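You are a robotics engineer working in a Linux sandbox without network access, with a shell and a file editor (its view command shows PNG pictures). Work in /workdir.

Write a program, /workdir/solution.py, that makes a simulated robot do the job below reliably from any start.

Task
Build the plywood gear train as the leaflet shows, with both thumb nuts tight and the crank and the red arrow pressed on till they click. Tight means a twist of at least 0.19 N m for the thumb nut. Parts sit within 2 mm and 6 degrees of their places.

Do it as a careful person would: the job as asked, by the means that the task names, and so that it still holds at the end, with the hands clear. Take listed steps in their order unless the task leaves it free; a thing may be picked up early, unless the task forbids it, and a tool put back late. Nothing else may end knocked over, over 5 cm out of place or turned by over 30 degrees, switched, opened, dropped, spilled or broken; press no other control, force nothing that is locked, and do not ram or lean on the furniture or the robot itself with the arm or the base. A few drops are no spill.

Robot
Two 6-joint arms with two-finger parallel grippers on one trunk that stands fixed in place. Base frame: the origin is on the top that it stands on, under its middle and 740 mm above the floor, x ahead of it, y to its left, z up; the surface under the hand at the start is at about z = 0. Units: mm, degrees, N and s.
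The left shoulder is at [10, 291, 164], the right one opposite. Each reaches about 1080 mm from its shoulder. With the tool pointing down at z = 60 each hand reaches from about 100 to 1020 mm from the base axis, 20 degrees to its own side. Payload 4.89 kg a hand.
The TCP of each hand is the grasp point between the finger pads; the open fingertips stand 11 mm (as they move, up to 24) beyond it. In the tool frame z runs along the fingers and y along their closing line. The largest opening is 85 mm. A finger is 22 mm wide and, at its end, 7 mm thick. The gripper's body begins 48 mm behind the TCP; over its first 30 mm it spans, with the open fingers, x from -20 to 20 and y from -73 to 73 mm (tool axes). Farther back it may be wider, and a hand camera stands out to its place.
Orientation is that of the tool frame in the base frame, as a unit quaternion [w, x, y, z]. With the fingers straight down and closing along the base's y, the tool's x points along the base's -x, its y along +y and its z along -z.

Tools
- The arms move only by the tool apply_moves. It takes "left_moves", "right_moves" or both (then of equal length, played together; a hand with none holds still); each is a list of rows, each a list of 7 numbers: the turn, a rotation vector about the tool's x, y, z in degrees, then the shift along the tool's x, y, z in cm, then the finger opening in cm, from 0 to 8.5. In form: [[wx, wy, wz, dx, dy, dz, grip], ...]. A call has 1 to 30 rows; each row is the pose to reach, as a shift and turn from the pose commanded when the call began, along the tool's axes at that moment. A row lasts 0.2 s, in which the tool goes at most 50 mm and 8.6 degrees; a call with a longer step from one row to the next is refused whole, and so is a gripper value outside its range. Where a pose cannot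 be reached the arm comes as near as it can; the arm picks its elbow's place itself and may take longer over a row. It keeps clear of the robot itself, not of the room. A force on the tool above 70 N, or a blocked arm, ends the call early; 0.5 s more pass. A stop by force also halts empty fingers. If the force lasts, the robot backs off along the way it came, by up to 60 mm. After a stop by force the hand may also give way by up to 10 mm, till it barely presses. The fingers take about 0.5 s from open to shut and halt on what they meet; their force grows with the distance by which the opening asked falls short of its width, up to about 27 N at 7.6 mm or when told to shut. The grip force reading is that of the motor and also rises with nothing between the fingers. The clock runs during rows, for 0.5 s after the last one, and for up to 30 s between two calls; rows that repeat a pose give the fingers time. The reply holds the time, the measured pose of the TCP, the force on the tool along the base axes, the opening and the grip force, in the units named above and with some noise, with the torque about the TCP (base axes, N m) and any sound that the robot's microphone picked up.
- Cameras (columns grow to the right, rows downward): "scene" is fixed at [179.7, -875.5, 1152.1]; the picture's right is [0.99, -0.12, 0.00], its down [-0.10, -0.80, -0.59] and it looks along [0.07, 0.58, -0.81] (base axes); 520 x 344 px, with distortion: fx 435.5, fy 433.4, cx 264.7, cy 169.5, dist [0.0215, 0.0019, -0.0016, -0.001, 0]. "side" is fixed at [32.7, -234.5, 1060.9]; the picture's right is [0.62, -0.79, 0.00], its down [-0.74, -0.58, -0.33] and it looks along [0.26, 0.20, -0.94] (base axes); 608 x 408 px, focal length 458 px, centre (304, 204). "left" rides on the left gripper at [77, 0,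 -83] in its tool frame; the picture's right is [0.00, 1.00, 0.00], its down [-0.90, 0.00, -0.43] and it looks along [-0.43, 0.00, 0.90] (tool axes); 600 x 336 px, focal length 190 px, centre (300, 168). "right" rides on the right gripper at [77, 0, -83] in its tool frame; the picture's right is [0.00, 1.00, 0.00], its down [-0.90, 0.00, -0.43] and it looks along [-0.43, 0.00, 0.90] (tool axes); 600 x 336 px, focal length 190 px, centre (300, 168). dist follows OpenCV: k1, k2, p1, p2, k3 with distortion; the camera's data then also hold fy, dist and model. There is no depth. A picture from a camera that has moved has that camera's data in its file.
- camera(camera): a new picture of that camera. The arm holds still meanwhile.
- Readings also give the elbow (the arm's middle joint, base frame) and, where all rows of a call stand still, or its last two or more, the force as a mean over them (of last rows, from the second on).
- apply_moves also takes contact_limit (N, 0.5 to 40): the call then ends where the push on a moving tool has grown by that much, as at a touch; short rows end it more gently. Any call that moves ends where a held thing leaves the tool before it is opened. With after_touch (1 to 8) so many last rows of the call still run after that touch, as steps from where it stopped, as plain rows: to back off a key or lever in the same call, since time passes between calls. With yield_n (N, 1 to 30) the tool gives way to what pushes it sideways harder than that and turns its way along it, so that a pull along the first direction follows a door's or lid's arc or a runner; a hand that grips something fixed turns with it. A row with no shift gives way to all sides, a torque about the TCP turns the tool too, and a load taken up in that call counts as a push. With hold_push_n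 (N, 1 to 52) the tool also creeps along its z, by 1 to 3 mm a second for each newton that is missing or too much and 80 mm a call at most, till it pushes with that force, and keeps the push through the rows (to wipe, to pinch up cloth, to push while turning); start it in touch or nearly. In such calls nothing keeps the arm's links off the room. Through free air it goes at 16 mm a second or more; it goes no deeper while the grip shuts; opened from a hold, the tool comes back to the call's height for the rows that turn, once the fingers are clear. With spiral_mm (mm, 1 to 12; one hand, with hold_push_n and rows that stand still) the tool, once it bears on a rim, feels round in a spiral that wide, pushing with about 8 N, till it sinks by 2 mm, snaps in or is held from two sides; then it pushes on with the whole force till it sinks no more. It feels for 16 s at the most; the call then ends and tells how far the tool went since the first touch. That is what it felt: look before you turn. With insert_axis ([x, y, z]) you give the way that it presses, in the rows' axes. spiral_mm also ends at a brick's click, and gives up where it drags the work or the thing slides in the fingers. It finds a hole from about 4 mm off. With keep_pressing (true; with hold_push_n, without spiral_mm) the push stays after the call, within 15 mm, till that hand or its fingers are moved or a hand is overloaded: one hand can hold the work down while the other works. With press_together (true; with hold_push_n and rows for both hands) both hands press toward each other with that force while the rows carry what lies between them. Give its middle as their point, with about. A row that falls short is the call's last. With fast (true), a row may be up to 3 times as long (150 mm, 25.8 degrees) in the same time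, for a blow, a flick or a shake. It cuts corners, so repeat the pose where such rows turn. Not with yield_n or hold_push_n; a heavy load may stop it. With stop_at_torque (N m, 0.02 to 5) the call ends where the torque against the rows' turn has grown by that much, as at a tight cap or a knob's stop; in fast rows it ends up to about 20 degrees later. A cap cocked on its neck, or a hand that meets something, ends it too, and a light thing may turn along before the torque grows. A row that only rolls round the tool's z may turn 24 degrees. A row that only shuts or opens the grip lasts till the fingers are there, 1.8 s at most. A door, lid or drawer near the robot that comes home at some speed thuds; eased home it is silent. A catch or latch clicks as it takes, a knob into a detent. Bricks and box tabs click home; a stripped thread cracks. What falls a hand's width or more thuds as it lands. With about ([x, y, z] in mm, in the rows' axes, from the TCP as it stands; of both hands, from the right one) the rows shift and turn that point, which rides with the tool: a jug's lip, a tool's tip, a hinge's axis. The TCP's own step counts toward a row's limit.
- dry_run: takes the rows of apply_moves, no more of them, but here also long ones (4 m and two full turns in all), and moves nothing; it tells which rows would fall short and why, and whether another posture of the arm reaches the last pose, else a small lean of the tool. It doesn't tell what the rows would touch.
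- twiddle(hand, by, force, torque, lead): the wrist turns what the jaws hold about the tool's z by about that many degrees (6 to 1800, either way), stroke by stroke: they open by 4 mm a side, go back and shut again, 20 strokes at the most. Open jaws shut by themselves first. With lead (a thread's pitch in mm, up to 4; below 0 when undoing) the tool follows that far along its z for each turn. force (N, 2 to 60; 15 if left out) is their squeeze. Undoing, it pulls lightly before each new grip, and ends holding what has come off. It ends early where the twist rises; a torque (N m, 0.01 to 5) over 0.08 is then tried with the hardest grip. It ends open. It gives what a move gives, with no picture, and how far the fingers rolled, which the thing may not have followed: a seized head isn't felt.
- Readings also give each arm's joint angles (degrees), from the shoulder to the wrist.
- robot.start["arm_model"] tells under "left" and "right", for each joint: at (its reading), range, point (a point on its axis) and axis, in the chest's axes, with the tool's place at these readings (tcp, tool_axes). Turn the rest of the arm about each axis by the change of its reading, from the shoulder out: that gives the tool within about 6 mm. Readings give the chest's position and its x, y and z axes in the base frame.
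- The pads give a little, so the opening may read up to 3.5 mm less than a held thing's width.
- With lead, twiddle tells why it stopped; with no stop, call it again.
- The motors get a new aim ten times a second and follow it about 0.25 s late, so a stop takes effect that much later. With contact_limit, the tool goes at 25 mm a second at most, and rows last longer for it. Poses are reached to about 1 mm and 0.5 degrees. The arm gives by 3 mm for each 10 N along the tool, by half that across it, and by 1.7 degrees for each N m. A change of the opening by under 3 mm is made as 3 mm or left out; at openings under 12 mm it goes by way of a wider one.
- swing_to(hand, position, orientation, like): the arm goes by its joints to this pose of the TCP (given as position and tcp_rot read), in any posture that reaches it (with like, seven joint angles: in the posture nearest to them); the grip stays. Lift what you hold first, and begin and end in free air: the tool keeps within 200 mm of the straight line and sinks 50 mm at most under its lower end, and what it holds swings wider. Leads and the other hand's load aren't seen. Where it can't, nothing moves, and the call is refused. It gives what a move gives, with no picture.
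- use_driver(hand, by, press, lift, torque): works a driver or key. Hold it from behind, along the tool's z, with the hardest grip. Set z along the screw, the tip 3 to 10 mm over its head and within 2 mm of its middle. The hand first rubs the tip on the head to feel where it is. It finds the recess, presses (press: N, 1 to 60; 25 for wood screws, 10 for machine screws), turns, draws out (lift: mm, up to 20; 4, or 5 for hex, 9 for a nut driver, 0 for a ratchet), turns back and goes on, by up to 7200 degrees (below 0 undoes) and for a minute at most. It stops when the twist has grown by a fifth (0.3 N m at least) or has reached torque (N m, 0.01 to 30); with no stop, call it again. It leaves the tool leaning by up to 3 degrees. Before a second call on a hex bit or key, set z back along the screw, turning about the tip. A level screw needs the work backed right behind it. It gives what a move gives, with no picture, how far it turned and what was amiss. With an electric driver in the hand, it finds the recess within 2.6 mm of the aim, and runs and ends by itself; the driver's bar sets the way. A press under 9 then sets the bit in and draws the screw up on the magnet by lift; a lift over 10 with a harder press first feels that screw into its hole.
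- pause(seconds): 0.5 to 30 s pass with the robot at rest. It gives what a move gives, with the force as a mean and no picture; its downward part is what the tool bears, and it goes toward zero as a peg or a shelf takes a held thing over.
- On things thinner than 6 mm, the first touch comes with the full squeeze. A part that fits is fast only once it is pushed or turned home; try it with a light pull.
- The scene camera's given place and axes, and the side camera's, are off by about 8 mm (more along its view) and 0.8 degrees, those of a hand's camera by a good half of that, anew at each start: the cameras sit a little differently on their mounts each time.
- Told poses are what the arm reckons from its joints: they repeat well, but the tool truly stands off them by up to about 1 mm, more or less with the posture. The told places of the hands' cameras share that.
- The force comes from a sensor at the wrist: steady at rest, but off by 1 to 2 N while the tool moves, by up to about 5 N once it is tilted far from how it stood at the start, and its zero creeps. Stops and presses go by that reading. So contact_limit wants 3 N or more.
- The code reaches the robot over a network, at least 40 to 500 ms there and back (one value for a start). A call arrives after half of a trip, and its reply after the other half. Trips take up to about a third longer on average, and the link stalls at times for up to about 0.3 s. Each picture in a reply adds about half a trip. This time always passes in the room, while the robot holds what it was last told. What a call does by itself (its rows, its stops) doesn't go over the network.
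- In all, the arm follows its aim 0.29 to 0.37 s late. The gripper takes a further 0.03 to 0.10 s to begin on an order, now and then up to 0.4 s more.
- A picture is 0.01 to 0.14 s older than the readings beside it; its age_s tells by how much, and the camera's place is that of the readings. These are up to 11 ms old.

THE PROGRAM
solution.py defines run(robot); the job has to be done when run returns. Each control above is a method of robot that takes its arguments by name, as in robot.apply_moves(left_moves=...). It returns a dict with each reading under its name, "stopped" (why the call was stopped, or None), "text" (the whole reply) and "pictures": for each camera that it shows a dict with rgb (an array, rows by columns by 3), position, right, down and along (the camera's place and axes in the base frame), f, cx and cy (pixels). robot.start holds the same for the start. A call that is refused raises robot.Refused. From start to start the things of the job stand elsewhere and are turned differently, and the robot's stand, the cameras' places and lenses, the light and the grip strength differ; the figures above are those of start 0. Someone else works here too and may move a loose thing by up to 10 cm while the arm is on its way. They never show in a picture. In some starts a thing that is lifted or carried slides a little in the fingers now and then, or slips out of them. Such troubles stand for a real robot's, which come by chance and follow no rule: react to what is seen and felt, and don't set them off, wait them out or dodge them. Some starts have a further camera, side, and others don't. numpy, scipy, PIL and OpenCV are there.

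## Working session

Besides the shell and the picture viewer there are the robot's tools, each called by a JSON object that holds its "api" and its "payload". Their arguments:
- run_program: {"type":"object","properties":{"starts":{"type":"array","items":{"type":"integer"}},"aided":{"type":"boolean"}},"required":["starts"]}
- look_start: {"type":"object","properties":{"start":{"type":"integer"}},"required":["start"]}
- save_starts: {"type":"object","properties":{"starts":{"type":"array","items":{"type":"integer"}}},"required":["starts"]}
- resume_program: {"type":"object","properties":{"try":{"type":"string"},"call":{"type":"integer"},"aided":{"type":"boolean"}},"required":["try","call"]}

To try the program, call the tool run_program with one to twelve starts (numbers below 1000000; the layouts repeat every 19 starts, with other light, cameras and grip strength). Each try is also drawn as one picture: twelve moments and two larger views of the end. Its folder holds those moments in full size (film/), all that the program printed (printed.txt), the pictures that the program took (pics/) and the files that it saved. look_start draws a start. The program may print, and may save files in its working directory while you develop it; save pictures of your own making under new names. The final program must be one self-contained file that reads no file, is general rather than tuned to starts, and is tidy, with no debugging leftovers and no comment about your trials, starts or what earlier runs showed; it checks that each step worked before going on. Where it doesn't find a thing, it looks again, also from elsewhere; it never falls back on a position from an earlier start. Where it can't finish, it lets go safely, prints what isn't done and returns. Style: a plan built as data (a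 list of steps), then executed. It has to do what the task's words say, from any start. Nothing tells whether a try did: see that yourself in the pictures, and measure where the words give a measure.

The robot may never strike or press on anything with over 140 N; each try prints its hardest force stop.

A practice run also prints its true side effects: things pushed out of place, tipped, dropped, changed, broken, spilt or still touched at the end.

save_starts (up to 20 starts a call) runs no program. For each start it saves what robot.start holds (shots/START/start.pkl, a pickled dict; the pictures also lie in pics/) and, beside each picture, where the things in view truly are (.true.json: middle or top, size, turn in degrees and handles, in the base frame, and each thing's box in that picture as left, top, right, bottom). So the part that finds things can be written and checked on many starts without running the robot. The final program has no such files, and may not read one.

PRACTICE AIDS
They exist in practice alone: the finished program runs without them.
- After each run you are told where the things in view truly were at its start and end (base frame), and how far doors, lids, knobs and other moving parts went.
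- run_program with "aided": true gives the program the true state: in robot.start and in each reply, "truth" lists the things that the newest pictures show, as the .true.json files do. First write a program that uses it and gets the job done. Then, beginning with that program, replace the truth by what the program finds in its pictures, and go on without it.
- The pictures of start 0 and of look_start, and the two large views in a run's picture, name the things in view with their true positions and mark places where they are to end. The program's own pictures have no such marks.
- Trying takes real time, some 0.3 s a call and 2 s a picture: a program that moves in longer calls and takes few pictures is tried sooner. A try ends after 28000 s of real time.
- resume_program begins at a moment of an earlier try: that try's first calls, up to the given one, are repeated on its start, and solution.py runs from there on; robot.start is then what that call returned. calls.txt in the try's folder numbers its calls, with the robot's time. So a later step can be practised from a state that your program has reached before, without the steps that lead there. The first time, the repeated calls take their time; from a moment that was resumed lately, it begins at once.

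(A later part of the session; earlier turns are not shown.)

```bash
cd /workdir && cat src/h_skills.py src/i_plan.py
```

```text
# ----------------------------------------------------------------------------
# Taking parts and fitting them.
# ----------------------------------------------------------------------------

TRIES = 8
HOVER = 108.0               # a load stays above this until the base has been seen again
TOUCH = 6.0                 # N
PUSHES = (14, 26, 38, 52)   # N, one after the other till a hub clicks
TIGHT = 0.27                # N m
THREAD = 1.0                # mm a turn
WIGGLES = (1.5, -1.5, 3, -3, 4.5, -4.5, 7, -7)      # turns that are tried where teeth stand on teeth
IN_HAND = (3, 1, 0.3, 0.3, 1, 3)                    # how far a load may lie off in the fingers,
SLID = (5, 1, 2, 0.5, 8, 3)                         # how far if it has slid (with z along the camera's ray),
ON_PIN = (0.4, 0.4, 5, 0.5, 0.5, 5)                 # and how far a part on its pin


@dataclass(eq=False)
class Step:
    """A part and its seat."""
    kind: Kind
    where: str
    x: float                    # along the base
    z: float                    # the height of the part's underside
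    entry: float                # the height at which it meets its pin
    driver: float = None        # the axle whose gear it meshes with or sits on
    fasten: object = None       # what is done once it has slid down
    proud: float = 0.0          # how far above its seat it stands till then

    def __str__(self):
        return f"the {self.kind.name} {self.where}"


class Handler(Planner):
    """Takes parts, sees how they lie in the hand, and sets them down."""

    def take(self, part, move, views):
        arm, kind, upward = move.arm, part.kind, self.on_base(part)
        self.park(self.other(arm))
        self.set_grip(arm, move.opening)
        self.travel(arm, backed(part.pose @ move.grasp, APPROACH, upward))
        view, solids = self.picture(arm), self.solids(part)
        pose, support = fit(kind, part.pose, [view], solids, FLAT)
        if support > 0.2 and norm(apply(pose, kind.middle) - part.middle) < 3.5:
            spread = FLAT if off_level(part.pose) < 4 else FREE
            part.pose, _ = fit(kind, pose, [view, view, *views], solids, spread, (1.5, 1, 1))
        elif len(self.failed) < 2:
            self.failed.append(part.pose @ move.grasp)
            raise Trouble(f"the {kind.name} seems to have moved")
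        tool = part.pose @ move.grasp
        self.feel(arm, tool, TOUCH, backed(tool, APPROACH - 10, upward))
        if norm(arm.pose[:3, 3] - tool[:3, 3]) < 3 and self.close_on(arm, part):
            arm.hold[1, 3] = inverse(move.grasp)[1, 3]
            arm.origin = part.pose
        else:
            self.failed.append(tool)
        self.glide(arm, backed(tool, APPROACH, upward))
        if not arm.load:
            raise Trouble(f"the fingers did not close on the {kind.name} as they should")

    def close_on(self, arm, part):
        """Shuts the fingers. Returns whether they hold the part; if not, they open again."""
        opening = arm.grip
        self.set_grip(arm, 0)
        if -4.5 < arm.opening - part.kind.width < 2.5:
            arm.load, arm.hold = part, inverse(arm.pose) @ part.pose
        else:
            self.set_grip(arm, opening)
        return arm.load is part

    def see_load(self, view):
        """Finds how the load lies in the hand. Returns how well that fits."""
        arm = view.arm
        kind, expected = arm.load.kind, view.tool @ arm.hold
        axes = view.tool @ shift(apply(arm.hold, kind.middle))
        pose, support = fit(kind, expected, [view], (), IN_HAND, axes=axes)
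        axes = axes @ turn(aligning(Z, (apply(arm.hold, kind.middle) - arm.mount[:3, 3]) * (1, 0, 1)))
        slides = [axes @ nudge([across, 0, 0, 0, pitch, 0]) @ inverse(axes) @ expected
                  for across, pitch in itertools.product((0, -3.5, 3.5, -7, 7), (0, -8, 8))]
        slid, better = max((fit(kind, start, [view], (), SLID, (3, 2, 1.5, 1, 1, 1), axes) for start in slides),
                           key=lambda result: result[1])
        if better > support + 0.07:
            pose, support = slid, better
        arm.load.pose, arm.hold = pose, inverse(view.tool) @ pose
        return support

    def release(self, arm):
        part, arm.load = arm.load, None
        part.pose = arm.pose @ arm.hold
        self.set_grip(arm, part.kind.width + RELEASE)

    def rise(self, arm):
        """Draws the hand straight up, also from a push."""
        self.follow(arm, straight(arm.aim, backed(arm.aim, APPROACH, True)), 25)

    def set_down(self, arm, goal):
        self.travel(arm, backed(goal @ inverse(arm.hold), APPROACH, True))
        self.see_load(self.picture(arm))
        tool = goal @ inverse(arm.hold)
        self.feel(arm, backed(tool, -3, True), 4, backed(tool, APPROACH - 10, True))
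        self.release(arm)
        self.rise(arm)

    def recover(self):
        """Gets the hands clear, and puts a load back where it was taken."""
        for arm in self.arms:
            for _ in range(2):
                with contextlib.suppress(Trouble):
                    if arm.pose[2, 3] < 160:
                        self.rise(arm)
                    if arm.load:
                        self.set_down(arm, arm.origin)
                    break


class Builder(Handler):
    """Fits parts on the base."""

    def gear_on(self, axle):
        return next(part for step, part in self.fitted.items() if step.x == axle and step.kind in GEARS)

    def seat(self, step, driven=True):
        """Where the step's part belongs, turned to suit the gear that drives it."""
        spin = 0.0
        if driven and step.driver is not None:
            spin = yaw_of(self.gear_on(step.driver).pose) - yaw_of(self.base.pose)
            spin = -wrap(spin, 36) / RATIO if step.kind in GEARS else wrap(spin, 90)
        return self.base.pose @ flat(step.x, 0, step.z, spin)

    def over(self, arm, step, twin, z):
        """The tool's pose with the load over its seat at that height."""
        return shift(0, 0, z - step.z) @ self.seat(step) @ twin @ inverse(arm.hold)

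    @staticmethod
    def height(kind, pose):
        """How high the underside of an upright part is."""
        return apply(pose, kind.middle)[2] - kind.middle[2]

    def read_shaft(self, gear):
        """Finds how a fitted gear and its square are turned."""
        views = self.look_round(self.nearest_arm(gear.middle), apply(gear.pose, (gear.kind.height - 8) * Z))
        if views and self.refit_base(views[-1]) > STILL_THERE:
            self.refit_spin(gear, views, np.arange(-0.5, 0.5, 0.25) * TOOTH[gear.kind])
            gear.pose = read_square(gear, views, self.solids(gear))

    def refit_spin(self, gear, views, spins=(0,)):
        fits = [fit(gear.kind, gear.pose @ turn(spin * Z), views, self.solids(gear), (0.3, 0.3, 0.3, 0.01, 0.01, 5))
                for spin in spins]
        pose, support = max(fits, key=lambda result: result[1])
        if support > 0.25:
            gear.pose = gear.pose @ turn(wrap(yaw_of(pose) - yaw_of(gear.pose)) * Z)

    def line_up(self, arm, step):
        """Sees how the load, the base and the driving gear stand. Returns whether the base is in its place."""
        view = self.picture(arm)
        if self.see_load(view) < 0.15:
            raise Trouble(f"the {step.kind.name} has turned in the fingers")
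        if self.refit_base(view) < STILL_THERE:
            return False
        if step.driver is not None:
            self.refit_spin(self.gear_on(step.driver), [view])
        return True

    def bring_over(self, arm, step, twin):
        """Brings the load to just above its pin."""
        for _ in range(3):
            self.travel(arm, self.over(arm, step, twin, HOVER))
            if self.line_up(arm, step):
                self.feel(arm, self.over(arm, step, twin, step.entry + 7), 4, self.over(arm, step, twin, HOVER - 3))
                if self.line_up(arm, step):
                    return
                self.rise(arm)
            self.find_base_again(arm)
        raise Trouble("the base is not to be seen well enough")

    def lower(self, arm, step, tool):
        """Slides the load down from that pose of the tool. It feels for the pin where the load bears
        on a rim, and turns a gear a little where it stands on teeth."""
        rest, wiggles, spirals = step.z + step.proud, [0, *WIGGLES], 3
        while True:
            self.feel(arm, backed(tool, rest - 6 - self.height(step.kind, tool @ arm.hold), True), TOUCH + 2, tool)
            above = self.height(step.kind, arm.pose @ arm.hold) - rest
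            if above < 1.8:
                return
            if step.kind in GEARS and step.driver is not None and 3.5 < above < 8.5 and len(wiggles) > 1:
                self.feel(arm, backed(arm.aim, 2, True), TOUCH)
                tool = about((arm.aim @ arm.hold)[:3, 3], (wiggles[1] - wiggles.pop(0)) * Z) @ arm.aim
            elif spirals:
                self.play(arm, [arm.aim] * 3, hold_push_n=8, spiral_mm=4, insert_axis=(-arm.pose[2, :3]).tolist())
                tool, spirals = arm.aim, spirals - 1
            elif above < min(6, step.entry - rest - 4):
                return
            else:
                raise Trouble(f"the {step.kind.name} does not go down")

    def straighten(self, arm, step, twin):
        """Turns the load on its pin to lie as the leaflet shows. The gear that drives it turns along."""
        pose, gear = arm.aim @ arm.hold, self.gear_on(step.driver)
        spin = wrap(yaw_of(self.seat(step, False) @ twin) - yaw_of(pose))
        self.feel(arm, about(pose[:3, 3], spin * Z) @ backed(arm.aim, 0.3, True), TOUCH)
        gear.pose = gear.pose @ turn(spin * (-RATIO if step.kind in GEARS else 1) * Z)

    def find_on_pin(self, step, part, views):
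        """Finds a part on its pin. Returns how far above its seat it is, or None if it is not seen there."""
        if not views:
            return None
        self.refit_base(views[-1])
        kind, seat = part.kind, self.seat(step)
        upright = turn(aligning(part.pose[:3, 2], Z * np.sign(part.pose[2, 2]))) @ part.pose
        starts = [shift(apply(seat, kind.middle + above * Z) - apply(upright, kind.middle)) @ upright
                  for above in np.arange(0, min(step.entry - step.z, 26), 3.2)]
        pose, support = max((fit(kind, start, views, self.solids(part), ON_PIN) for start in starts),
                            key=lambda result: result[1])
        above = self.height(kind, pose) - step.z
        if support < 0.24 or above < -2.2 or norm((apply(pose, kind.middle) - apply(seat, kind.middle))[:2]) > 2:
            return None
        part.pose = pose
        return above

    def look_at_pin(self, step):
        target = apply(self.seat(step), step.kind.middle)
        return self.look_round(self.nearest_arm(target), target, max(130, 1.6 * step.kind.radius))

    def slide_on(self, arm, step, twin):
        """Puts the load on its pin, lets go and sees that it is down; if need be, from all sides."""
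        part = arm.load
        self.lower(arm, step, self.over(arm, step, twin, step.entry + 4))
        if step.driver is not None and step.kind is not ARROW:
            self.straighten(arm, step, twin)
        self.release(arm)
        above = self.find_on_pin(step, part, [self.picture(arm)])
        self.rise(arm)
        if above is None or above > step.proud + 2.5:
            above = self.find_on_pin(step, part, self.look_at_pin(step))
        if above is None or above > step.proud + 2.5:
            raise Trouble(f"the {step.kind.name} is not down on its seat")
        self.fitted[step] = part

    def locate(self, step):
        """The part for the step and pictures that show it. It may have been left or have fallen on its pin."""
        seat = self.seat(step)
        part = min(self.hunt(step.kind), key=lambda thing: norm(thing.middle - seat[:3, 3]))
        if norm((part.pose - seat)[:2, 3]) < 8:
            views = self.look_at_pin(step)
            if self.find_on_pin(step, part, views) is not None:
                return part, views
        return part, self.study(part)

    def put_on(self, step):
        """Brings a part to its seat, by way of the table where one grasp won't do. Returns the arm that did."""
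        for _ in range(5):
            part, views = self.locate(step)
            seat = self.seat(step)
            move = self.choose_move(part, seat)
            self.take(part, move, views)
            if move.direct:
                twin = inverse(seat) @ move.goal
                self.bring_over(move.arm, step, twin)
                self.snaps = 0
                self.slide_on(move.arm, step, twin)
                return move.arm
            self.set_down(move.arm, move.goal)
        raise Trouble(f"the {step.kind.name} can't be taken the right way")

    def stand_over(self, first, place, opening, sweep=0):
        """Brings a hand upright above the place, with room to roll by that sweep; the first one if it can.
        Returns the arm and its tool's pose at the place."""
        for arm in (first, self.other(first)):
            self.park(self.other(arm))
            for swing in sorted(range(-180, 180, 15), key=abs):
                tool = pointing_down(place, arm.facing + swing)
                rolled = tool @ np.array([turn(roll * Z) for roll in range(0, sweep + 1, 15)])
                if self.gaps(arm, rolled, opening, self.solids(*self.fitted.values())).min() > 8:
                    self.set_grip(arm, opening)
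                    if self.go(arm, backed(tool, 45, True)):
                        return arm, tool
        raise Trouble("neither hand has room over the base")

    def twiddle(self, arm, **arguments):
        """Turns a nut stroke by stroke. Returns whether it got as tight as asked."""
        reply = self.call("twiddle", hand=arm.name, **arguments)
        arm.aim, arm.grip = arm.pose, arm.opening
        return "torque asked for" in reply["text"]

    def screw_down(self, arm, step):
        """Runs the nut down its thread till it is tight. One that jams on the way is turned back a little."""
        nut, reach = self.fitted[step], (tip_reach(NUT.width) + 3) * Z
        arm, tool = self.stand_over(arm, apply(self.seat(step), reach), NUT.width + 13, 180)
        self.find_on_pin(step, nut, [self.picture(arm)])
        tool[:3, 3] = apply(self.seat(step), reach)
        if self.feel(arm, backed(tool, self.height(NUT, nut.pose) - step.z, True), TOUCH):
            raise Trouble("the fingers do not go round the thumb nut")
        for _ in range(7):
            left = arm.pose[2, 3] - tool[2, 3]
            tight = self.twiddle(arm, by=float(np.clip(360 * left / THREAD, 360, 1440)), torque=TIGHT,
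                                 lead=THREAD if left > 0 else 0.05)
            if arm.opening < NUT.width - 3:
                del self.fitted[step]
                raise Trouble("the thumb nut is not between the fingers")
            if tight:
                seen = self.find_on_pin(step, nut, [self.picture(arm)])
                if (arm.pose[2, 3] - tool[2, 3] if seen is None else seen) < 2.5:
                    return self.rise(arm)
                self.twiddle(arm, by=-180, lead=-THREAD)
                self.set_grip(arm, NUT.width + 13)
        raise Trouble("the thumb nut does not get tight")

    def press_home(self, arm, step):
        """Presses the hub with the shut fingertips till it clicks."""
        if not self.snaps:
            arm, tool = self.stand_over(arm, apply(self.seat(step), (ARROW.height + tip_reach(0)) * Z), 0)
            self.feel(arm, backed(tool, -2, True), TOUCH)
            if not self.snaps and abs(arm.pose[2, 3] - tool[2, 3] - step.proud) > 3:
                del self.fitted[step]
                raise Trouble(f"the fingertips do not meet the {step.kind.name} where it should be")
            for push in PUSHES:
                if not self.snaps:
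                    self.play(arm, [arm.aim] * 8, hold_push_n=push)
            self.rise(arm)
        if not self.snaps:
            raise Trouble(f"the {step.kind.name} does not click")

    def attempt(self, step, arm):
        if step not in self.fitted:
            if step.fasten is Builder.press_home:
                self.read_shaft(self.gear_on(step.driver))
            arm = self.put_on(step)
        if step.fasten:
            step.fasten(self, arm, step)

    def carry_out(self, step):
        """Does one step of the plan, trying again where something goes wrong."""
        self.failed = []
        for arm in self.arms:
            arm.caution = CAUTION
        for count in range(TRIES):
            try:
                return self.attempt(step, self.arms[count % 2])
            except Trouble as trouble:
                print(f"{step}: {trouble}")
                self.recover()
        raise Trouble(f"{step} went wrong {TRIES} times")


# ----------------------------------------------------------------------------
# The plan, in the leaflet's order.
# ----------------------------------------------------------------------------

SCREWED = {"fasten": Builder.screw_down, "proud": 5.8}
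PRESSED = {"fasten": Builder.press_home, "proud": 1.2}
PLAN = [
    Step(SHORT_SPACER, "on the third axle", AXLES[2], WASHER_TOP, AXLE_TOPS[2]),
    Step(TALL_SPACER, "on the fourth axle", AXLES[3], WASHER_TOP, AXLE_TOPS[3]),
    Step(PINION, "on the first axle", AXLES[0], WASHER_TOP, AXLE_TOPS[0]),
    Step(DOUBLE_GEAR, "on the second axle", AXLES[1], WASHER_TOP, AXLE_TOPS[1], driver=AXLES[0]),
    Step(DOUBLE_GEAR, "on the third axle", AXLES[2], WASHER_TOP + 9, AXLE_TOPS[2], driver=AXLES[1]),
    Step(OUTPUT_GEAR, "on the fourth axle", AXLES[3], WASHER_TOP + 18, AXLE_TOPS[3], driver=AXLES[2]),
    Step(SLEEVE, "on the first post", POSTS[0], PLATE_TOP, POST_TOP),
    Step(SLEEVE, "on the second post", POSTS[1], PLATE_TOP, POST_TOP),
    Step(BRIDGE, "on the sleeves", 0, BRIDGE_SEAT, SQUARE_TOP),
    Step(NUT, "tight on the first post", POSTS[0], NUT_SEAT, POST_TOP, **SCREWED),
    Step(NUT, "tight on the second post", POSTS[1], NUT_SEAT, POST_TOP, **SCREWED),
    Step(ARROW, "pressed on the output gear", AXLES[3], SHOULDER, SQUARE_TOP, driver=AXLES[3], **PRESSED),
    Step(CRANK, "pressed on the drive pinion", AXLES[0], SHOULDER, SQUARE_TOP, driver=AXLES[0], **PRESSED),
]


def run(robot):
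    builder, to_do = Builder(robot), list(PLAN)
    try:
        builder.survey()
        while to_do:
            builder.carry_out(to_do[0])
            to_do.pop(0)
        print("The gear train is built.")
    except Trouble as trouble:
        print(f"Stopped, because {trouble}. Not done: {'; '.join(map(str, to_do))}.")
    builder.recover()
    for arm in builder.arms:
        with contextlib.suppress(Trouble):
            builder.park(arm)
```

```bash
cd /workdir && cat src/e_rig.py src/f_bench.py
```

```text
# ----------------------------------------------------------------------------
# Moving the arms among the known things.
# ----------------------------------------------------------------------------

CRUISE = 125.0      # on longer ways, all of the hand and its load stays above this
NO_LOAD = np.zeros((0, 4))
MAST = [box(-110, 75, -48, 48, 0, 110), box(-300, 25, -25, 25, 100, 1000)]


class Trouble(Exception):
    """Something did not go as planned."""


def straight(start, goal, step=4.0):
    """Poses on the straight way from one pose to another, without the first."""
    way, twist = goal[:3, 3] - start[:3, 3], turn_of(inverse(start) @ goal)
    count = max(1, math.ceil(max(norm(way) / step, norm(twist) / 2.5)))
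    return np.array([shift(way * k / count) @ start @ turn(twist * k / count) for k in range(1, count + 1)])


def spaced(start, poses, stride):
    """As few of the poses as make rows of at most that stride."""
    rows, last, previous = [], start, None
    for pose in poses:
        step = inverse(last) @ pose
        if previous is not None and (norm(step[:3, 3]) > stride or norm(turn_of(step)) > 8.2):
            rows.append(previous)
            last = previous
        previous = pose
    return rows + [previous]


class Rig:
    """The robot, and what is known of the table."""

    def __init__(self, robot):
        self.robot = robot
        self.arms = [Arm(name, robot.start) for name in ("left", "right")]
        self.things = []
        self.walls = []
        self.snaps = 0

    def other(self, arm):
        return self.arms[arm is self.arms[0]]

    def solids(self, *but):
        feet = [cylinder(70, 0, 235, *arm.root[:2]) for arm in self.arms]
        return MAST + feet + self.walls + [solid for thing in self.things if thing not in but for solid in thing.solids()]

    def call(self, control, **arguments):
        try:
            reply = getattr(self.robot, control)(**arguments)
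        except self.robot.Refused as refusal:
            raise Trouble(f"the robot refused a move: {refusal}")
        self.snaps += any(sound in str(reply.get("heard")) for sound in ("snap", "click"))
        for arm in self.arms:
            arm.read(reply)
            if arm.load and arm.opening < arm.load.kind.width - 6:
                part, arm.load, arm.aim = arm.load, None, arm.pose
                part.pose = arm.pose @ arm.hold
                part.pose[2, 3] -= part.middle[2] - PLATE_TOP
                raise Trouble(f"the {part.kind.name} slipped out of the fingers")
        return reply

    def play(self, arm, poses, **options):
        """One row for each pose. Rows count from the arm's last aim, which its readings only scatter round."""
        for first in range(0, len(poses), 30):
            goals = np.array(poses[first:first + 30])
            rows = [[*map(float, turn_of(step)), *map(float, step[:3, 3] / 10), arm.grip / 10]
                    for step in inverse(arm.aim) @ goals]
            reply = self.call("apply_moves", **{arm.name + "_moves": rows}, **options)
            aim = goals[-1]
            if reply["stopped"]:
                line = np.vstack([straight(a, b, 0.1) for a, b in zip([arm.aim, *goals], goals)])
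                aim = line[np.linalg.norm(line[:, :3, 3] - arm.pose[:3, 3], axis=1).argmin()]
            miss = inverse(aim) @ arm.pose
            lost = "hold_push_n" in options or norm(miss[:3, 3]) > 2.5 or norm(turn_of(miss)) > 2
            trust = 1 if lost else 0.4 if options else 0.15
            arm.aim = rigid(aim @ nudge(trust * np.r_[miss[:3, 3], turn_of(miss)]))
            arm.caution += 4 * ("robot's body" in reply["text"])
            if reply["stopped"]:
                break
        return reply

    def follow(self, arm, poses, stride=44.0):
        """Moves through free air. Returns whether the hand got to the last pose."""
        reply = self.play(arm, spaced(arm.aim, poses, stride))
        if reply["stopped"]:
            raise Trouble(f"the {arm.name} hand met something on its way")
        miss = inverse(arm.pose) @ poses[-1]
        return norm(miss[:3, 3]) < 8 and norm(turn_of(miss)) < 3

    def glide(self, arm, goal, stride=25.0):
        if not self.follow(arm, straight(arm.aim, goal), stride):
            raise Trouble(f"the {arm.name} hand did not arrive")

    def feel(self, arm, goal, limit, via=None):
        """Goes slowly toward the goal. Returns whether it met something on the way."""
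        corners = [arm.aim, goal] if via is None else [arm.aim, via, goal]
        poses = np.vstack([straight(a, b, 3.2) for a, b in zip(corners, corners[1:])])
        return bool(self.play(arm, poses, contact_limit=limit)["stopped"])

    def set_grip(self, arm, opening):
        arm.grip = float(np.clip(opening, 0, OPEN))
        self.play(arm, [arm.aim])

    def gaps(self, arm, poses, opening, solids, load=NO_LOAD, daring=0, parked=False):
        """For each pose, the room around the hand and its load; below zero where the arm can't take it."""
        gaps = solid_gaps(placed(poses, np.vstack([hand_balls(opening), load])), solids)
        return np.where(arm.reaches(poses, load, self.other(arm).balls(parked), solids, daring), gaps, -1000.0)

    def routes(self, arm, goal, load):
        """Ways to the goal, the shortest first: straight; up, over and down; by the arm's front, turning there."""
        ends = np.array([arm.pose, goal])
        start, end = arm.wrist_coordinates(ends)
        hanging = np.vstack([hand_balls(arm.opening)[:56], load])[:, :3]
        lowest = min(apply(pose, hanging)[:, 2].min() for pose in ends)
        cruise = CRUISE + TOOL_LENGTH + np.linalg.norm(hanging, axis=1)[hanging[:, 2] > 0].max()
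        if lowest > CRUISE or norm(goal[:2, 3] - arm.pose[:2, 3]) < 90:
            yield self.sweep(arm, [start, end], False)
        for detour, rise, curved in itertools.product((False, True), (0, 60, 130, 210), (False, True)):
            height = max(start[2], end[2], cruise) + rise
            above = [np.r_[place[:2], height, place[3:]] for place in (start, end)]
            turning = [np.r_[arm.front[:2], place[2:]] for place in above if detour]
            yield self.sweep(arm, [start, above[0], *turning, above[1], end], curved)

    @staticmethod
    def sweep(arm, corners, curved):
        """Tool poses along wrist coordinates; a curved way keeps its distance from the arm's foot."""
        way = []
        for a, b in zip(corners, corners[1:]):
            share = np.linspace(0, 1, 2 + int(norm(b[:3] - a[:3]) / 11 + np.abs(b[3:] - a[3:]).sum() / 2))[1:, None]
            leg = a + (b - a) * share
            if curved:
                p, q = (complex(*(place[:2] - arm.root[:2])) for place in (a, b))
                arc = p * (q / p) ** share[:, 0]
                leg[:, :2] = arm.root[:2] + np.column_stack([arc.real, arc.imag])
            way.append(leg)
        return arm.poses_at(np.vstack(way))

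    def route(self, arm, goal):
        """A clear way to the goal, or None."""
        load = np.pad(apply(arm.hold, arm.load.kind.hull), ((0, 0), (0, 1))) if arm.load else NO_LOAD
        solids = self.solids(arm.load)
        here, there = self.gaps(arm, np.array([arm.pose, goal]), arm.opening, solids, load)
        if there < 0:
            return None
        for way in self.routes(arm, goal, load):
            gaps = self.gaps(arm, way, arm.opening, solids, load)
            gone, left = (np.linalg.norm(way[:, :3, 3] - pose[:3, 3], axis=1) for pose in (arm.pose, goal))
            needed = np.minimum(15, np.minimum(np.where(gone < 130, here, 15), np.where(left < 130, there, 15)) - 1)
            if (gaps >= needed).all() and gaps[-1] >= 0:
                return way
        return None

    def go(self, arm, goal):
        """Travels to the goal if there is a clear way. Returns whether the hand got there."""
        for _ in range(3):
            way = self.route(arm, goal)
            if way is None:
                break
            if self.follow(arm, way):
                return True
        return False

    def travel(self, arm, goal):
        if not self.go(arm, goal):
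            raise Trouble(f"there is no clear way for the {arm.name} hand")


# ----------------------------------------------------------------------------
# Finding the things on the table and keeping track of them.
# ----------------------------------------------------------------------------

KIT = (BRIDGE, OUTPUT_GEAR, DOUBLE_GEAR, DOUBLE_GEAR, PINION, ARROW, CRANK,
       NUT, NUT, SLEEVE, SLEEVE, SHORT_SPACER, TALL_SPACER)
FOUND = 0.3         # how sure a find has to be,
LIKELY = 0.5        # and how sure to need no second look
STILL_THERE = 0.33  # the share of the base's edges that has to be where it is expected
CLOSE = 190.0       # how far the camera is from a thing that it studies
LEANS = (0, 10, -10, 20, -20, 30, -30)
STEEP_LAST = (-20, -10, 0, 10, 20, 30)


def around(place, reach):
    return place[0] - reach, place[0] + reach, place[1] - reach, place[1] + reach


def room_walls(left, leaflet):
    """The wall on the left, and the one behind the leaflet with its window sill."""
    return [box(-500, 900, left, left + 50, 0, 1500), box(leaflet.pose[0, 3] + 150, 1000, -1200, 1200, 0, 1500)]


def read_square(gear, views, solids):
    """A gear looks alike from tooth to tooth; its square tells which tooth is which. Returns its pose."""
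    spins = [gear.pose @ turn(spin * Z) for spin in range(0, 180, TOOTH[gear.kind])]
    up = shift(0, 0, gear.kind.height - SQUARE.height)
    supports = [fit(SQUARE, pose @ up, views, solids, (0.5, 0.5, 0.3, 0.01, 0.01, 0.01), (1.5, 1, 0.7))[1] for pose in spins]
    return spins[int(np.argmax(supports))] if max(supports) > 0.12 else gear.pose


class Bench(Rig):
    """The robot with its eyes."""

    def __init__(self, robot):
        super().__init__(robot)
        self.base = None
        self.left = self.arms[0].root[1] + 170
        self.fitted = {}
        self.failed = []    # tool poses in which a grasp did not work
        self.ranges = itertools.cycle((250, 330, 200))

    def picture(self, arm):
        self.call("pause", seconds=0.5)
        return View(self.robot.camera(camera=arm.name)["pictures"][arm.name], arm, self.other(arm))

    def park(self, arm):
        if norm(arm.pose[:3, 3] - arm.home[:3, 3]) > 10:
            self.travel(arm, arm.home)

    def look_at(self, arm, target, distance, swing=0, leans=LEANS, slack=180):
        """A picture of the target with the camera swung round the hand by about that much, or None."""
        side = arm.facing + swing
        options = sorted(itertools.product(leans, range(-slack, slack + 1, 30)),
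                         key=lambda option: leans.index(option[0]) + abs(option[1]) / 45)
        poses = np.array([pointing_down((0, 0, 0), side + more, lean) for lean, more in options])
        poses[:, :3, 3] = target - (poses @ arm.mount @ np.r_[unit((0, -0.2, 1)) * distance, 1])[:, :3]
        for pose in poses[self.gaps(arm, poses, arm.opening, self.solids(arm.load)) > 15][:12]:
            if self.go(arm, pose):
                return self.picture(arm)
        return None

    def overview(self, x):
        """A picture from high up by each hand."""
        waiting = list(self.arms)
        for arm in self.arms * 2:
            if arm in waiting and self.go(arm, pointing_down((x, arm.front[1], 340), 180)):
                waiting.remove(arm)
        return [self.picture(arm) for arm in self.arms]

    def find_base(self):
        """Finds the base, the leaflet behind it and the wall on the left."""
        for arm in self.arms:
            self.glide(arm, shift(0, 0, max(0, 340 - arm.pose[2, 3])) @ arm.pose, 44)
        self.walls = [box(400, 800, -900, 900, 0, 280)]
        views = []
        for x in (330, 400, 260):
            views += self.overview(x)
            for view in views[:2]:
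                view.arm.cast = colour_cast(view)
            search = Search(views, [])
            self.base, sure = search.find(BASE)
            if sure > 0.4:
                search.add(self.base)
                leaflet, sure = search.find(LEAFLET, (400, 640, -400, 500))
                if sure > 0.4:
                    self.things = [self.base, leaflet]
                    self.left = left_edge(views) or self.left
                    self.walls = room_walls(self.left, leaflet)
                    self.arms[0].home[1, 3] = min(self.arms[0].home[1, 3], self.left - 210)
                    return views
        raise Trouble("the base and the leaflet are not to be seen")

    def scan(self, arm, distance=280):
        """Pictures of the arm's half of the table."""
        self.park(self.other(arm))
        places = ((210, 160), (400, 160), (400, 330), (400, 500), (210, 500), (210, 330))
        views = [self.look_at(arm, (x, self.left - 690 + y * arm.side, 10), distance,
                              -90 * arm.side - arm.facing, (10, 0, 20, -10)) for x, y in places]
        return [view for view in views if view]

    def circle_base(self, arm, distance):
        """Pictures of the base from four sides."""
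        self.park(self.other(arm))
        views = [self.look_at(arm, self.base.pose[:3, 3] + PLATE_TOP * Z, distance, side * arm.side - arm.facing, slack=30)
                 for side in (90, 180, 270, 0)]
        return [view for view in views if view]

    def survey(self):
        """Finds how the cameras sit on the hands, and where everything is."""
        for distance in (230, 200, 260):
            far, close, views = self.find_base(), [], []
            for arm in self.arms:
                close += self.circle_base(arm, distance)
                views += self.scan(arm)
            self.base.pose, support = calibrate(self.arms, self.base.pose, close, far[-2:])
            if support > 0.3:
                self.take_stock(far + close + views)
                return self.turn_cradle()
        raise Trouble("the cameras show the base too poorly")

    def take_stock(self, views):
        """Finds the boards, and the parts that are not yet fitted."""
        self.things = [thing for thing in self.things if thing.kind not in KIT] + list(self.fitted.values())
        search = Search(views, self.things)
        boards = sorted((kind for kind in BOARDS if not self.loose(kind)), key=lambda kind: -search.find(kind)[1])
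        for kind in (*boards, *KIT):
            thing, sure = search.find(kind) if self.missing(kind) else (None, 0)
            if sure > FOUND:
                search.add(thing)
                self.things.append(thing)

    def turn_cradle(self):
        """The bridge plate lies on the side of its board that has the cradle."""
        for board, bridge in itertools.product(self.loose(BRIDGE_BOARD), self.loose(BRIDGE)):
            if apply(inverse(board.pose), bridge.middle)[1] < 0:
                board.pose = board.pose @ turn(180 * Z)

    def loose(self, kind):
        return [thing for thing in self.things if thing.kind is kind and thing not in self.fitted.values()]

    def missing(self, kind):
        return sum(thing.kind is kind for thing in self.things) < (*BOARDS, *KIT).count(kind)

    def others(self, thing):
        return [other for other in self.things if other is not thing and other not in (arm.load for arm in self.arms)]

    def on_base(self, part):
        return self.base.solids()[0].distance(part.middle * (1, 1, 0)) < 0

    def spot(self, thing, views, reach):
        """Looks for the thing in the pictures, that far round its place: on the table, else on the base, else on
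        what is built there. Returns how sure the find is; among the base's many edges it counts for less."""
        built = [part for part in self.fitted.values() if part.kind is not thing.kind]
        best, surest = thing.pose, 0.0
        for beneath in ([], [self.base], [self.base, *built])[:2 + bool(built)]:
            search, doubt = Search(views, self.others(thing), beneath), 0.12 * bool(beneath)
            pose, sure = search.polish(thing.kind, thing.pose, views)
            if sure < PLAIN:
                found, surer = search.find(thing.kind, around(thing.middle, reach))
                if surer > sure + 0.03:
                    pose, sure = found.pose, surer
            if sure - doubt > surest:
                best, surest = pose, sure - doubt
            if surest > LIKELY:
                break
        if surest > FOUND:
            thing.pose = best
        return surest

    def nearest_arm(self, place):
        return self.arms[bool(place[1] < 0)]

    def look_round(self, arm, target, distance=120):
        """Close pictures of the target from three sides."""
        self.park(self.other(arm))
        views = [self.look_at(arm, target, distance, swing, STEEP_LAST) for swing in (0, 70, 70)]
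        return [view for view in views if view]

    def study(self, thing):
        """Looks closely at a loose thing, and all round if it is gone. Returns the pictures that show it."""
        views, swings = [], [120, 120, 0]
        distance, swing = CLOSE, 0
        for _ in range(7):
            before = thing.middle
            arm = self.nearest_arm(before)
            self.park(self.other(arm))
            view = self.look_at(arm, before, distance + thing.kind.radius / 2, swing)
            views += [view] if view else []
            sure = self.spot(thing, views, 140) if view else 0
            if sure > FOUND and distance == CLOSE and norm(thing.middle - before) < 30:
                views = self.walk_round(arm, thing, view, sure)
                if views:
                    return views
                break
            if sure < FOUND and not swings:
                break
            distance, swing = (CLOSE, 0) if sure > FOUND else (300, swings.pop())
        self.things.remove(thing)
        raise Trouble(f"the {thing.kind.name} is no longer where it was")

    def walk_round(self, arm, thing, first, sure):
        """Looks from other sides too where a find is in doubt, lies askew, or has a square or a collar to be read.
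        Returns the pictures; none if they tell against the find."""
        kind = thing.kind
        plain = sure > LIKELY and off_level(thing.pose) < 4 and not self.on_base(thing) and not self.failed
        if plain and kind not in (*TOOTH, NUT):
            return [first]
        target = apply(thing.pose, (kind.height - 8) * Z) if kind in TOOTH and plain else thing.middle
        views = [first, *self.look_round(arm, target, max(120, 1.6 * kind.radius))]
        if not plain and self.spot(thing, views, 40) < 0.8 * FOUND:
            return []
        solids, level = self.solids(thing), off_level(thing.pose) < 4 and not self.on_base(thing)
        starts = [thing.pose, thing.pose @ about(kind.middle, 180 * X)][:1 + (kind is NUT)]
        fits = [fit(kind, start, views, solids, FLAT if level else FREE, (2, 1.5, 1, 1)) for start in starts]
        thing.pose, _ = max(fits, key=lambda result: result[1])
        if kind in TOOTH:
            thing.pose = read_square(thing, views, solids)
        return views

    def hunt(self, kind):
        """The loose things of the kind; where one is missing, the whole table and the base are searched again."""
        if self.missing(kind):
            distance = next(self.ranges)
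            views = [view for arm in self.arms for view in self.scan(arm, distance)]
            views += self.circle_base(self.nearest_arm(self.base.middle), distance - 30)
            self.take_stock(views)
            stray = Thing(kind, self.base.pose)
            if self.missing(kind) and self.spot(stray, views, 180) > FOUND:
                self.things.append(stray)
        if not self.loose(kind):
            raise Trouble(f"no {kind.name} is to be seen")
        return self.loose(kind)

    def refit_base(self, view):
        """Fits the base anew and moves the parts on it along. Returns how well it fits."""
        hiding = [*self.fitted.values(), *filter(None, [view.arm.load])]
        solids = [solid for thing in hiding for solid in thing.solids()]
        level = flat(*self.base.pose[:2, 3], 0, yaw_of(self.base.pose))
        pose, support = fit(BASE, level, [view], solids, FLAT, (5, 3, 2, 1.5, 1, 1))
        if support > STILL_THERE:
            self.move_base(pose)
        return support

    def find_base_again(self, arm):
        """Looks for the base from higher up."""
        views = [self.look_at(arm, self.base.middle, 330, swing) for swing in (0, 90)]
        known = [thing for thing in self.others(self.base) if thing not in self.fitted.values()]
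        base, sure = Search([view for view in views if view], known).find(BASE, around(self.base.middle, 160))
        if sure < FOUND:
            raise Trouble("the base is not where it was")
        self.move_base(base.pose)

    def move_base(self, pose):
        change = pose @ inverse(self.base.pose)
        for thing in (self.base, *self.fitted.values()):
            thing.pose = rigid(change @ thing.pose)
```

```bash
cd /workdir && cat src/c_arm.py src/d_vision2.py
```

```text
# ----------------------------------------------------------------------------
# The arms: their kinematics and their bulk.
# ----------------------------------------------------------------------------

UPPER_ARM, FOREARM, ARM_OFFSET, WRIST_LINK, TOOL_LENGTH = 425.0, 392.0, 134.0, 100.0, 242.0
CAMERA_MOUNT = frame(Y, (-0.9026, 0, -0.4305), (-0.4305, 0, 0.9026), (77, 0, -83))
OPEN = 85.0
CAUTION = 5.0       # kept between a hand and its own arm; it grows where the robot stops a hand short
HAND_BULK = np.array([(0, -69, -50, 35), (0, 69, -50, 35), (0, -44, 2, 34), (0, 44, 2, 34),
                      (88, 0, -102, 35), (-21, 0, -99, 64)], float)     # as the robot reckons it against itself


def tip_reach(opening):
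    """How far the fingertips stand beyond the TCP; they swing on a link as they shut."""
    return math.sqrt(57.5 ** 2 - (opening / 2 - 5.7) ** 2) - 33.35


def pointing_down(position, camera_side, lean=0.0):
    """A tool pose with its camera toward that heading; a positive lean puts the fingers under it."""
    return shift(position) @ turn(camera_side * Z) @ turn((180 - lean) * Y) @ turn(180 * Z)


def finger_solids(opening):
    tip, y = tip_reach(opening), opening / 2
    solids = [box(-20, 20, -40, 40, -110, -48)]
    for s in (-1, 1):
        solids += [box(-11, 11, s * y, s * (y + 9), tip - 44, tip),
                   box(-18, 18, s * (y - 1), s * (y + 32), tip - 90, tip - 40)]
    return solids


def hand_balls(opening):
    """Balls (x, y, z, radius) in the tool's frame that cover the gripper and its camera."""
    tip, y = tip_reach(opening), opening / 2
    balls = [(x, s * (y + out), tip - back, 0) for s in (-1, 1) for x in (-11, -4, 4, 11)
             for back, out in ((0, 0), (0, 7), (6, 0), (9, 8.5), (18, 0), (18, 9), (28, 9))]
    for s in (-1, 1):
        balls += [(x, s * (y + out), tip - 50, 13) for x in (-8, 8) for out in (8, 24)]
        balls += [(0, s * (y + 20), tip - 72, 25), (0, s * 52, -78, 27), (0, s * 16, -68, 25)]
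    balls += [(0, 0, -115, 50), (0, 0, -160, 46), (-42, 0, -104, 34), (80, 0, -101, 30), (55, 0, -122, 22)]
    return np.array(balls, float)


def placed(poses, balls):
    """The balls in each of the poses."""
    centres = balls[:, :3] @ poses[:, :3, :3].transpose(0, 2, 1) + poses[:, None, :3, 3]
    return np.concatenate([centres, np.broadcast_to(balls[:, 3:], centres.shape[:2] + (1,))], 2)


def ball_gaps(a, b):
    """For each pose, the least gap between two sets of balls."""
    apart = np.sqrt(sum((a[:, :, None, k] - b[:, None, :, k]) ** 2 for k in range(3)))
    return (apart - a[:, :, None, 3] - b[:, None, :, 3]).min((1, 2))


def solid_gaps(balls, solids, table=True):
    """For each pose, the least gap between its balls and the table or the solids."""
    gaps = (balls[..., 2] - balls[..., 3]).min(1) if table else np.full(len(balls), np.inf)
    centres, radii = np.ascontiguousarray(balls[..., :3]), balls[..., 3]
    low = np.array([(centres[..., k] - radii).min() for k in range(3)]) - 20
    high = np.array([(centres[..., k] + radii).max() for k in range(3)]) + 20
    for solid in solids:
        extent = np.abs(solid.pose[:3, :3]) @ solid.half
        if (solid.pose[:3, 3] + extent > low).all() and (solid.pose[:3, 3] - extent < high).all():
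            gaps = np.minimum(gaps, (solid.distance(centres) - radii).min(1))
    return gaps


class Arm:
    """One arm. The sums are those of the right arm; the left one is its mirror image."""

    def __init__(self, name, start):
        model = start["arm_model"][name]
        self.name = name
        self.side = 1 if name == "left" else -1
        self.mirror = np.array([1.0, -self.side, 1.0])
        self.root = np.array(model["point"][0]) + start["chest position"]
        self.limits = np.delete(np.array(model["range"]), 2, 0) + (3, -3)
        self.home = pointing_down((330, self.root[1] + 80 * self.side, 260), 180 + 20 * self.side)
        self.front = np.array([330.0, 250 * self.side, 0])
        self.mount = CAMERA_MOUNT
        self.cast = np.zeros(2)
        self.load, self.hold, self.origin = None, np.eye(4), None
        self.caution = CAUTION
        self.read(start)
        self.aim, self.grip = self.pose, min(OPEN, self.opening)

    def read(self, reply):
        w, x, y, z = reply[self.name + "_tcp_rot"]
        self.pose = shift(reply[self.name + "_position"])
        self.pose[:3, :3] = Rotation.from_quat([x, y, z, w]).as_matrix()
        self.opening = reply[self.name + "_width"]
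        self.squeeze = reply[self.name + "_finger_force"]
        self.force = np.array(reply[self.name + "_force"])

    @property
    def facing(self):
        """The heading of the side of the hand that has the camera."""
        return heading(self.pose[:3, 0])

    def _plane(self, wrists):
        """The arm's swing, and the directions along and across its plane."""
        away = (wrists - self.root) * self.mirror
        far = np.maximum(np.hypot(away[:, 0], away[:, 1]), ARM_OFFSET)
        swing = np.arctan2(away[:, 1], away[:, 0]) - np.arcsin(ARM_OFFSET / far)
        ahead = np.column_stack([np.cos(swing), np.sin(swing), 0 * swing])
        return swing, ahead, np.cross(Z, ahead)

    def wrist_coordinates(self, poses):
        """The wrist's place, its link's slope and its last two joints, for each tool pose."""
        wrists = poses[:, :3, 3] - TOOL_LENGTH * poses[:, :3, 2]
        _, ahead, across = self._plane(wrists)
        x, z = poses[:, :3, 0] * self.mirror, poses[:, :3, 2] * self.mirror
        link = unit(np.cross(z, across))
        angles = [np.arctan2((link * ahead).sum(1), link[:, 2]), np.arccos((z * across).sum(1).clip(-1, 1)),
                  np.arctan2((np.cross(x, link) * z).sum(1), -(link * x).sum(1))]
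        return np.column_stack([wrists, *np.degrees(angles)])

    def poses_at(self, coordinates):
        _, ahead, across = self._plane(coordinates[:, :3])
        slope, bend, roll = np.radians(coordinates[:, 3:]).T[..., None]
        link = ahead * np.sin(slope) + Z * np.cos(slope)
        z = across * np.cos(bend) + np.cross(across, link) * np.sin(bend)
        x = -link * np.cos(roll) - np.cross(z, link) * np.sin(roll)
        x, z = x * self.mirror, z * self.mirror
        poses = np.tile(np.eye(4), (len(x), 1, 1))
        poses[:, :3] = np.stack([x, np.cross(z, x), z, coordinates[:, :3] + TOOL_LENGTH * z], 2)
        return poses

    def posture(self, poses):
        """Joint angles, whether they can be had, and balls that cover the links, for each pose."""
        coordinates = self.wrist_coordinates(poses)
        swing, ahead, across = self._plane(coordinates[:, :3])
        slope = np.radians(coordinates[:, 3:4])
        link = ahead * np.sin(slope) + Z * np.cos(slope)
        wrist = (coordinates[:, :3] - self.root) * self.mirror
        end = wrist - WRIST_LINK * link - ARM_OFFSET * across
        out, up = (end * ahead).sum(1), end[:, 2]
        cosine = (out ** 2 + up ** 2 - UPPER_ARM ** 2 - FOREARM ** 2) / (2 * UPPER_ARM * FOREARM)
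        bend = np.arccos(cosine.clip(-1, 1))
        lift = np.arctan2(out, up) - np.arctan2(FOREARM * np.sin(bend), UPPER_ARM + FOREARM * np.cos(bend))
        joints = np.column_stack([np.degrees([swing, lift, bend, lift + bend - slope[:, 0] + np.pi / 2]).T,
                                  coordinates[:, 4:]])
        possible = ((joints >= self.limits[:, 0]) & (joints <= self.limits[:, 1])).all(1)
        possible &= (np.abs(joints[:, 2] - 89) < 69) & (np.abs(joints[:, 4] - 90) < 38) & (out > 30)
        possible &= (joints[:, 1] > -49.5) | (np.abs(joints[:, 0] + 60.5) > 24.5)      # the elbow and the mast
        elbow = UPPER_ARM * (ahead * np.sin(lift)[:, None] + Z * np.cos(lift)[:, None])
        z = poses[:, :3, 2] * self.mirror
        balls = [(0 * end - Z * down, radius) for down, radius in ((150, 78), (105, 68), (55, 63), (0, 63))]
        balls += [(across * y, 63) for y in (50, 100, 150)]
        balls += [(across * 138 + elbow * k, 53) for k in np.linspace(0.14, 1, 8)]
        balls += [(elbow + across * y, 60) for y in (80, 20)]
        balls += [(elbow + (end - elbow) * k + across * 7, 42) for k in np.linspace(0.15, 1, 8)]
        balls += [(end + across * y, 44) for y in (-10, 65, 130)]
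        balls += [(wrist - link * 50, 42), (wrist, 46), (wrist - z * 20, 44), (wrist + z * 45, 42)]
        return joints, possible, np.stack([np.column_stack([centre * self.mirror + self.root,
                                                            np.full(len(end), radius)])
                                           for centre, radius in balls], 1)

    def balls(self, parked=False):
        """The whole arm as it stands, or as it does when it is parked."""
        pose = (self.home if parked else self.pose)[None]
        return np.concatenate([self.posture(pose)[2], placed(pose, hand_balls(self.opening)[::-1][:27])], 1)

    def reaches(self, poses, load, other, solids, daring):
        """Which poses the arm can take, clear of itself and the other arm, and with its links clear of the solids."""
        _, possible, links = self.posture(poses)
        hand = placed(poses, np.vstack([HAND_BULK, load[::5] + (0, 0, 0, 15)]))
        return (possible & (ball_gaps(hand, links[:, :15]) > self.caution - daring)
                & (ball_gaps(links[:, 26:], links[:, :13]) > 30)
                & (ball_gaps(np.concatenate([links[:, 9:], hand], 1), other) > 20)
                & (solid_gaps(links[:, 15:], solids) > 15))


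# ----------------------------------------------------------------------------
# Searching: colour tells where to look, and many poses are tried there.
# ----------------------------------------------------------------------------

TABLE = (90, 560, -700, 760)        # where things are looked for: x and y from and to
PLAIN = 0.62                        # how sure a find is that needs no rival
BOARDS = (BRIDGE_BOARD, GEAR_BOARD)


def rotations(vectors):
    return Rotation.from_rotvec(vectors, degrees=True).as_matrix()


class Search:
    """A search in some pictures among known things. It covers the table, the boards and the things beneath."""

    def __init__(self, views, known, beneath=()):
        self.views = views
        self.beneath = beneath
        self.solids, self.floors = [], []
        self.open = {view: view.open_pixels([]) for view in views}
        self.random = np.random.default_rng(0)
        for thing in known:
            self.add(thing)

    def add(self, thing):
        """What a known thing covers in the pictures is left out from now on, unless it is searched on."""
        solids, searched = thing.solids(), thing.kind in BOARDS or thing in self.beneath
        floors = solids[:1] if thing.kind in (BASE, *BOARDS) else solids if searched else []
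        self.floors += [(thing.kind, solid) for solid in floors]
        if thing.kind not in BOARDS:
            self.solids += solids
            for view, solid in itertools.product(self.views, solids[len(floors) if searched else 0:]):
                corners = apply(inverse(view.camera) @ solid.pose, solid.corners(1.0))
                if corners[:, 2].max() > 30:
                    corners[:, 2] = np.maximum(corners[:, 2], 30)
                    cv2.fillConvexPoly(self.open[view], cv2.convexHull(view.pixels(corners).round().astype("i4")), 0)

    def floor(self, kind, points):
        """The height at which the kind would rest at the points."""
        heights = np.zeros(points.shape[:-1])
        for owner, solid in self.floors:
            local = np.abs((points[..., :2] - solid.pose[:2, 3]) @ solid.pose[:2, :2])
            beyond = np.linalg.norm(local, axis=-1) - solid.half[0] if solid.round else (local - solid.half[:2]).max(-1)
            top = CRADLE_TOP if (kind, owner) == (BRIDGE, BRIDGE_BOARD) else solid.pose[2, 3] + solid.half[2]
            heights = np.maximum(heights, top * (beyond < -2.5))
        return heights

    def resting(self, kind, turns, anchors, places):
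        """Poses with these turns, with the anchor points over these places, let down onto the table."""
        poses = np.tile(np.eye(4), (len(turns), 1, 1))
        poses[:, :3, :3] = turns
        poses[:, :2, 3] = places - (turns @ anchors[..., None])[:, :2, 0]
        if not kind.yaws:
            hull = kind.hull @ turns.transpose(0, 2, 1) + poses[:, None, :3, 3]
            poses[:, 2, 3] = (self.floor(kind, hull) - hull[..., 2]).max(1)
        return poses

    def seeds(self, kind, area):
        """Places in the area with a patch of the kind's colour, the likeliest first."""
        colour, size = kind.colour, kind.patch_size
        step = max(2.5, size / 12)
        grid = np.dstack(np.meshgrid(np.arange(*area[:2], step), np.arange(*area[2:], step), 0.0))
        grid[..., 2] = self.floor(kind, grid) + kind.patch_height
        total, weight = 0, 0.02
        for view in self.views:
            pixels = view.project(grid)
            seen = sample(self.open[view], pixels) * (250 / np.linalg.norm(grid - view.camera[:3, 3], axis=2)) ** 3
            total, weight = total + seen * sample(view.paint(colour), pixels), weight + seen
        middle, around = (cv2.GaussianBlur(total / weight, (0, 0), k * size / step) for k in (0.4, 1.2))
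        response = middle - around
        peaks = (response > 0.07) & (response >= cv2.dilate(response, np.ones((1 + int(2 * size / step),) * 2)))
        peaks &= response > 0.25 * response.max()
        return grid[peaks][np.argsort(-response[peaks])][:10]

    def best_views(self, kind, place, count):
        """The views that show most of the kind at that place."""
        ring = place + np.column_stack([circle(0.7 * kind.radius, corners=12), np.zeros(12)])
        worth = {view: sample(self.open[view], view.project(ring)[None]).mean() ** 2
                 / (norm(view.camera[:3, 3] - place) + kind.radius) for view in self.views}
        ranked = sorted(self.views, key=worth.get, reverse=True)[:count]
        return [view for view in ranked if worth[view] > 0.4 * worth[ranked[0]]]

    def scores(self, kind, poses, views):
        """How much of the right colours and edges each pose covers."""
        shape, total = kind.shape, np.zeros(len(poses))
        for view in views:
            local = inverse(view.camera) @ poses
            turns, origins = local[:, :3, :3].transpose(0, 2, 1), local[:, None, :3, 3]
            eyes = -(origins @ local[:, :3, :3])[:, 0]
            for colour, spots in shape.spots.items():
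                pixels = view.pixels(spots[:, :3] @ turns + origins)
                worth = (sample(view.paint(colour), pixels) - 0.4) * sample(self.open[view], pixels)
                area = np.maximum(cosines(eyes, spots[:, :3], spots[:, 3:6]), 0) * spots[:, 6]
                total += 2 * (worth * area).sum(1) / spots[:, 6].sum() / len(shape.spots)
            points, along, lengths = shape.outline(eyes, 1 + len(shape.edges) // 130 * 2)
            points = points @ turns + origins
            pixels = view.pixels(points)
            along = (view.pixels(points + along @ turns) - pixels) * points[..., 2:] / view.f
            sector = np.round(np.arctan2(along[..., 1], along[..., 0]) * 8 / np.pi).astype(int) % 8
            column, row = np.moveaxis(np.clip(pixels + 0.5, 0, view.size - 1).astype(int), 2, 0)
            worth = (view.edge_maps()[sector, row, column] - 0.3) * sample(self.open[view], pixels)
            total += 2 * (worth * lengths * np.linalg.norm(along, axis=2)).sum(1) / shape.edges[:, 12].sum()
        return total / len(views)

    def climb(self, kind, turns, seed, views, tilting, keep=10, brood=20):
        """Starts from each turn at the seed and improves the best poses by trial. Returns them, the best first."""
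        anchor, size = kind.patch.mean(0), kind.patch_size
        anchors = anchor + (self.random.choice(kind.patch, len(turns)) - anchor) * self.random.random((len(turns), 1))
        poses = self.resting(kind, turns, anchors, seed[:2])
        poses = poses[np.argsort(-self.scores(kind, poses, views))[:keep]]
        for scale in (1, 0.8, 0.6, 0.4, 0.3, 0.2, 0.12, 0.07):
            young = np.repeat(poses, brood, 0)
            steps = self.random.normal(0, scale, (len(young), 5)) * (np.arange(len(young)) % brood > 0)[:, None]
            turns = rotations(steps[:, 2:] * (tilting, tilting, 1) * min(13, 700 / kind.radius)) @ young[:, :3, :3]
            places = (young[:, :3, :3] @ anchor + young[:, :3, 3])[:, :2] + steps[:, :2] * (2 + 0.2 * size)
            young = self.resting(kind, turns, anchor, places)
            scores = self.scores(kind, young, views).reshape(-1, brood)
            poses = young[scores.argmax(1) + brood * np.arange(len(scores))]
        return poses[np.argsort(-scores.max(1))]

    def likeness(self, kind, pose, views):
        """From 0 to 1: whether enough of the kind in that pose is in sight and has the right colours."""
        facing, seen, agreeing = 1e-6, 1e-6, 0
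        for view, (colour, spots) in itertools.product(views, kind.shape.spots.items()):
            eye = apply(inverse(pose), view.camera[:3, 3])
            area = np.maximum(cosines(eye[None], spots[:, :3], spots[:, 3:6]), 0) * spots[:, 6]
            pixels = view.project(apply(pose, spots[:, :3]))[None]
            in_sight = area * sample(self.open[view], pixels)
            facing, seen = facing + area.sum(), seen + in_sight.sum()
            agreeing += (in_sight * sample(view.paint(colour), pixels)).sum()
        return ramp(seen / facing, 0.1, 0.5) * ramp(agreeing / seen, 0.15, 0.45)

    def polish(self, kind, pose, views):
        """Fits a pose to the edges, level if it is nearly so. Returns it and how sure it is."""
        widths = (8, 5, 3, 2, 1.5, 1, 1) if kind.radius > 100 else (2.5, 2, 1.5, 1, 1)
        if off_level(pose) > 4:
            pose, support = fit(kind, pose, views, self.solids, LYING, widths)
        if off_level(pose) <= 4:
            level = turn(aligning(pose[:3, 2], Z * np.sign(pose[2, 2]))) @ pose
            pose = self.resting(kind, level[None, :3, :3], kind.middle, apply(pose, kind.middle)[:2])[0]
            pose, support = fit(kind, pose, views, self.solids, FLAT, widths)
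        return pose, (support + 0.3 * self.scores(kind, pose[None], views)[0]) * self.likeness(kind, pose, views)

    def spun(self, kind, pose, views):
        """The pose turned about its axis to where it fits best."""
        if kind is LEAFLET or not kind.period:
            return pose
        spins = pose @ np.array([turn(angle * Z) for angle in np.arange(0, kind.period, 2.0)])
        return spins[self.scores(kind, spins, views).argmax()]

    def examine(self, kind, seed):
        """The pose that fits best at the seed, and how sure it is."""
        large = kind.radius > 100
        views = self.best_views(kind, seed, 4 if large else 3)
        if not views:
            return None, 0.0
        upright = rotations(np.outer(np.linspace(*kind.yaws or (0, 360), 900 if large else 180), Z))
        starts = [(upright, False)]
        if not kind.yaws:
            starts.append((Rotation.random(700, self.random).as_matrix(), True))
            if not kind.reversible:
                starts.append((upright @ rotations([180, 0, 0]), False))
        found = []
        for turns, tilting in starts:
            poses = self.climb(kind, turns, seed, views, tilting, keep=12 if tilting else 6)
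            for pose in poses[:3 if tilting or large else 1]:
                pose, sure = self.polish(kind, self.spun(kind, pose, views), views)
                found.append((pose, sure - 0.03 * (off_level(pose) > 4)))
        return max(found, key=lambda result: result[1])

    def find(self, kind, area=TABLE):
        """The likeliest thing of the kind in the area, or None, and how sure that is."""
        best, surest = None, 0.0
        for seed in self.seeds(kind, area):
            pose, sure = self.examine(kind, seed)
            if sure > surest and not (kind.yaws and self.floor(kind, pose[None, :3, 3]).any()):
                best, surest = Thing(kind, pose), sure
            if sure > PLAIN and kind.radius < 100:
                break
        return best, surest
```

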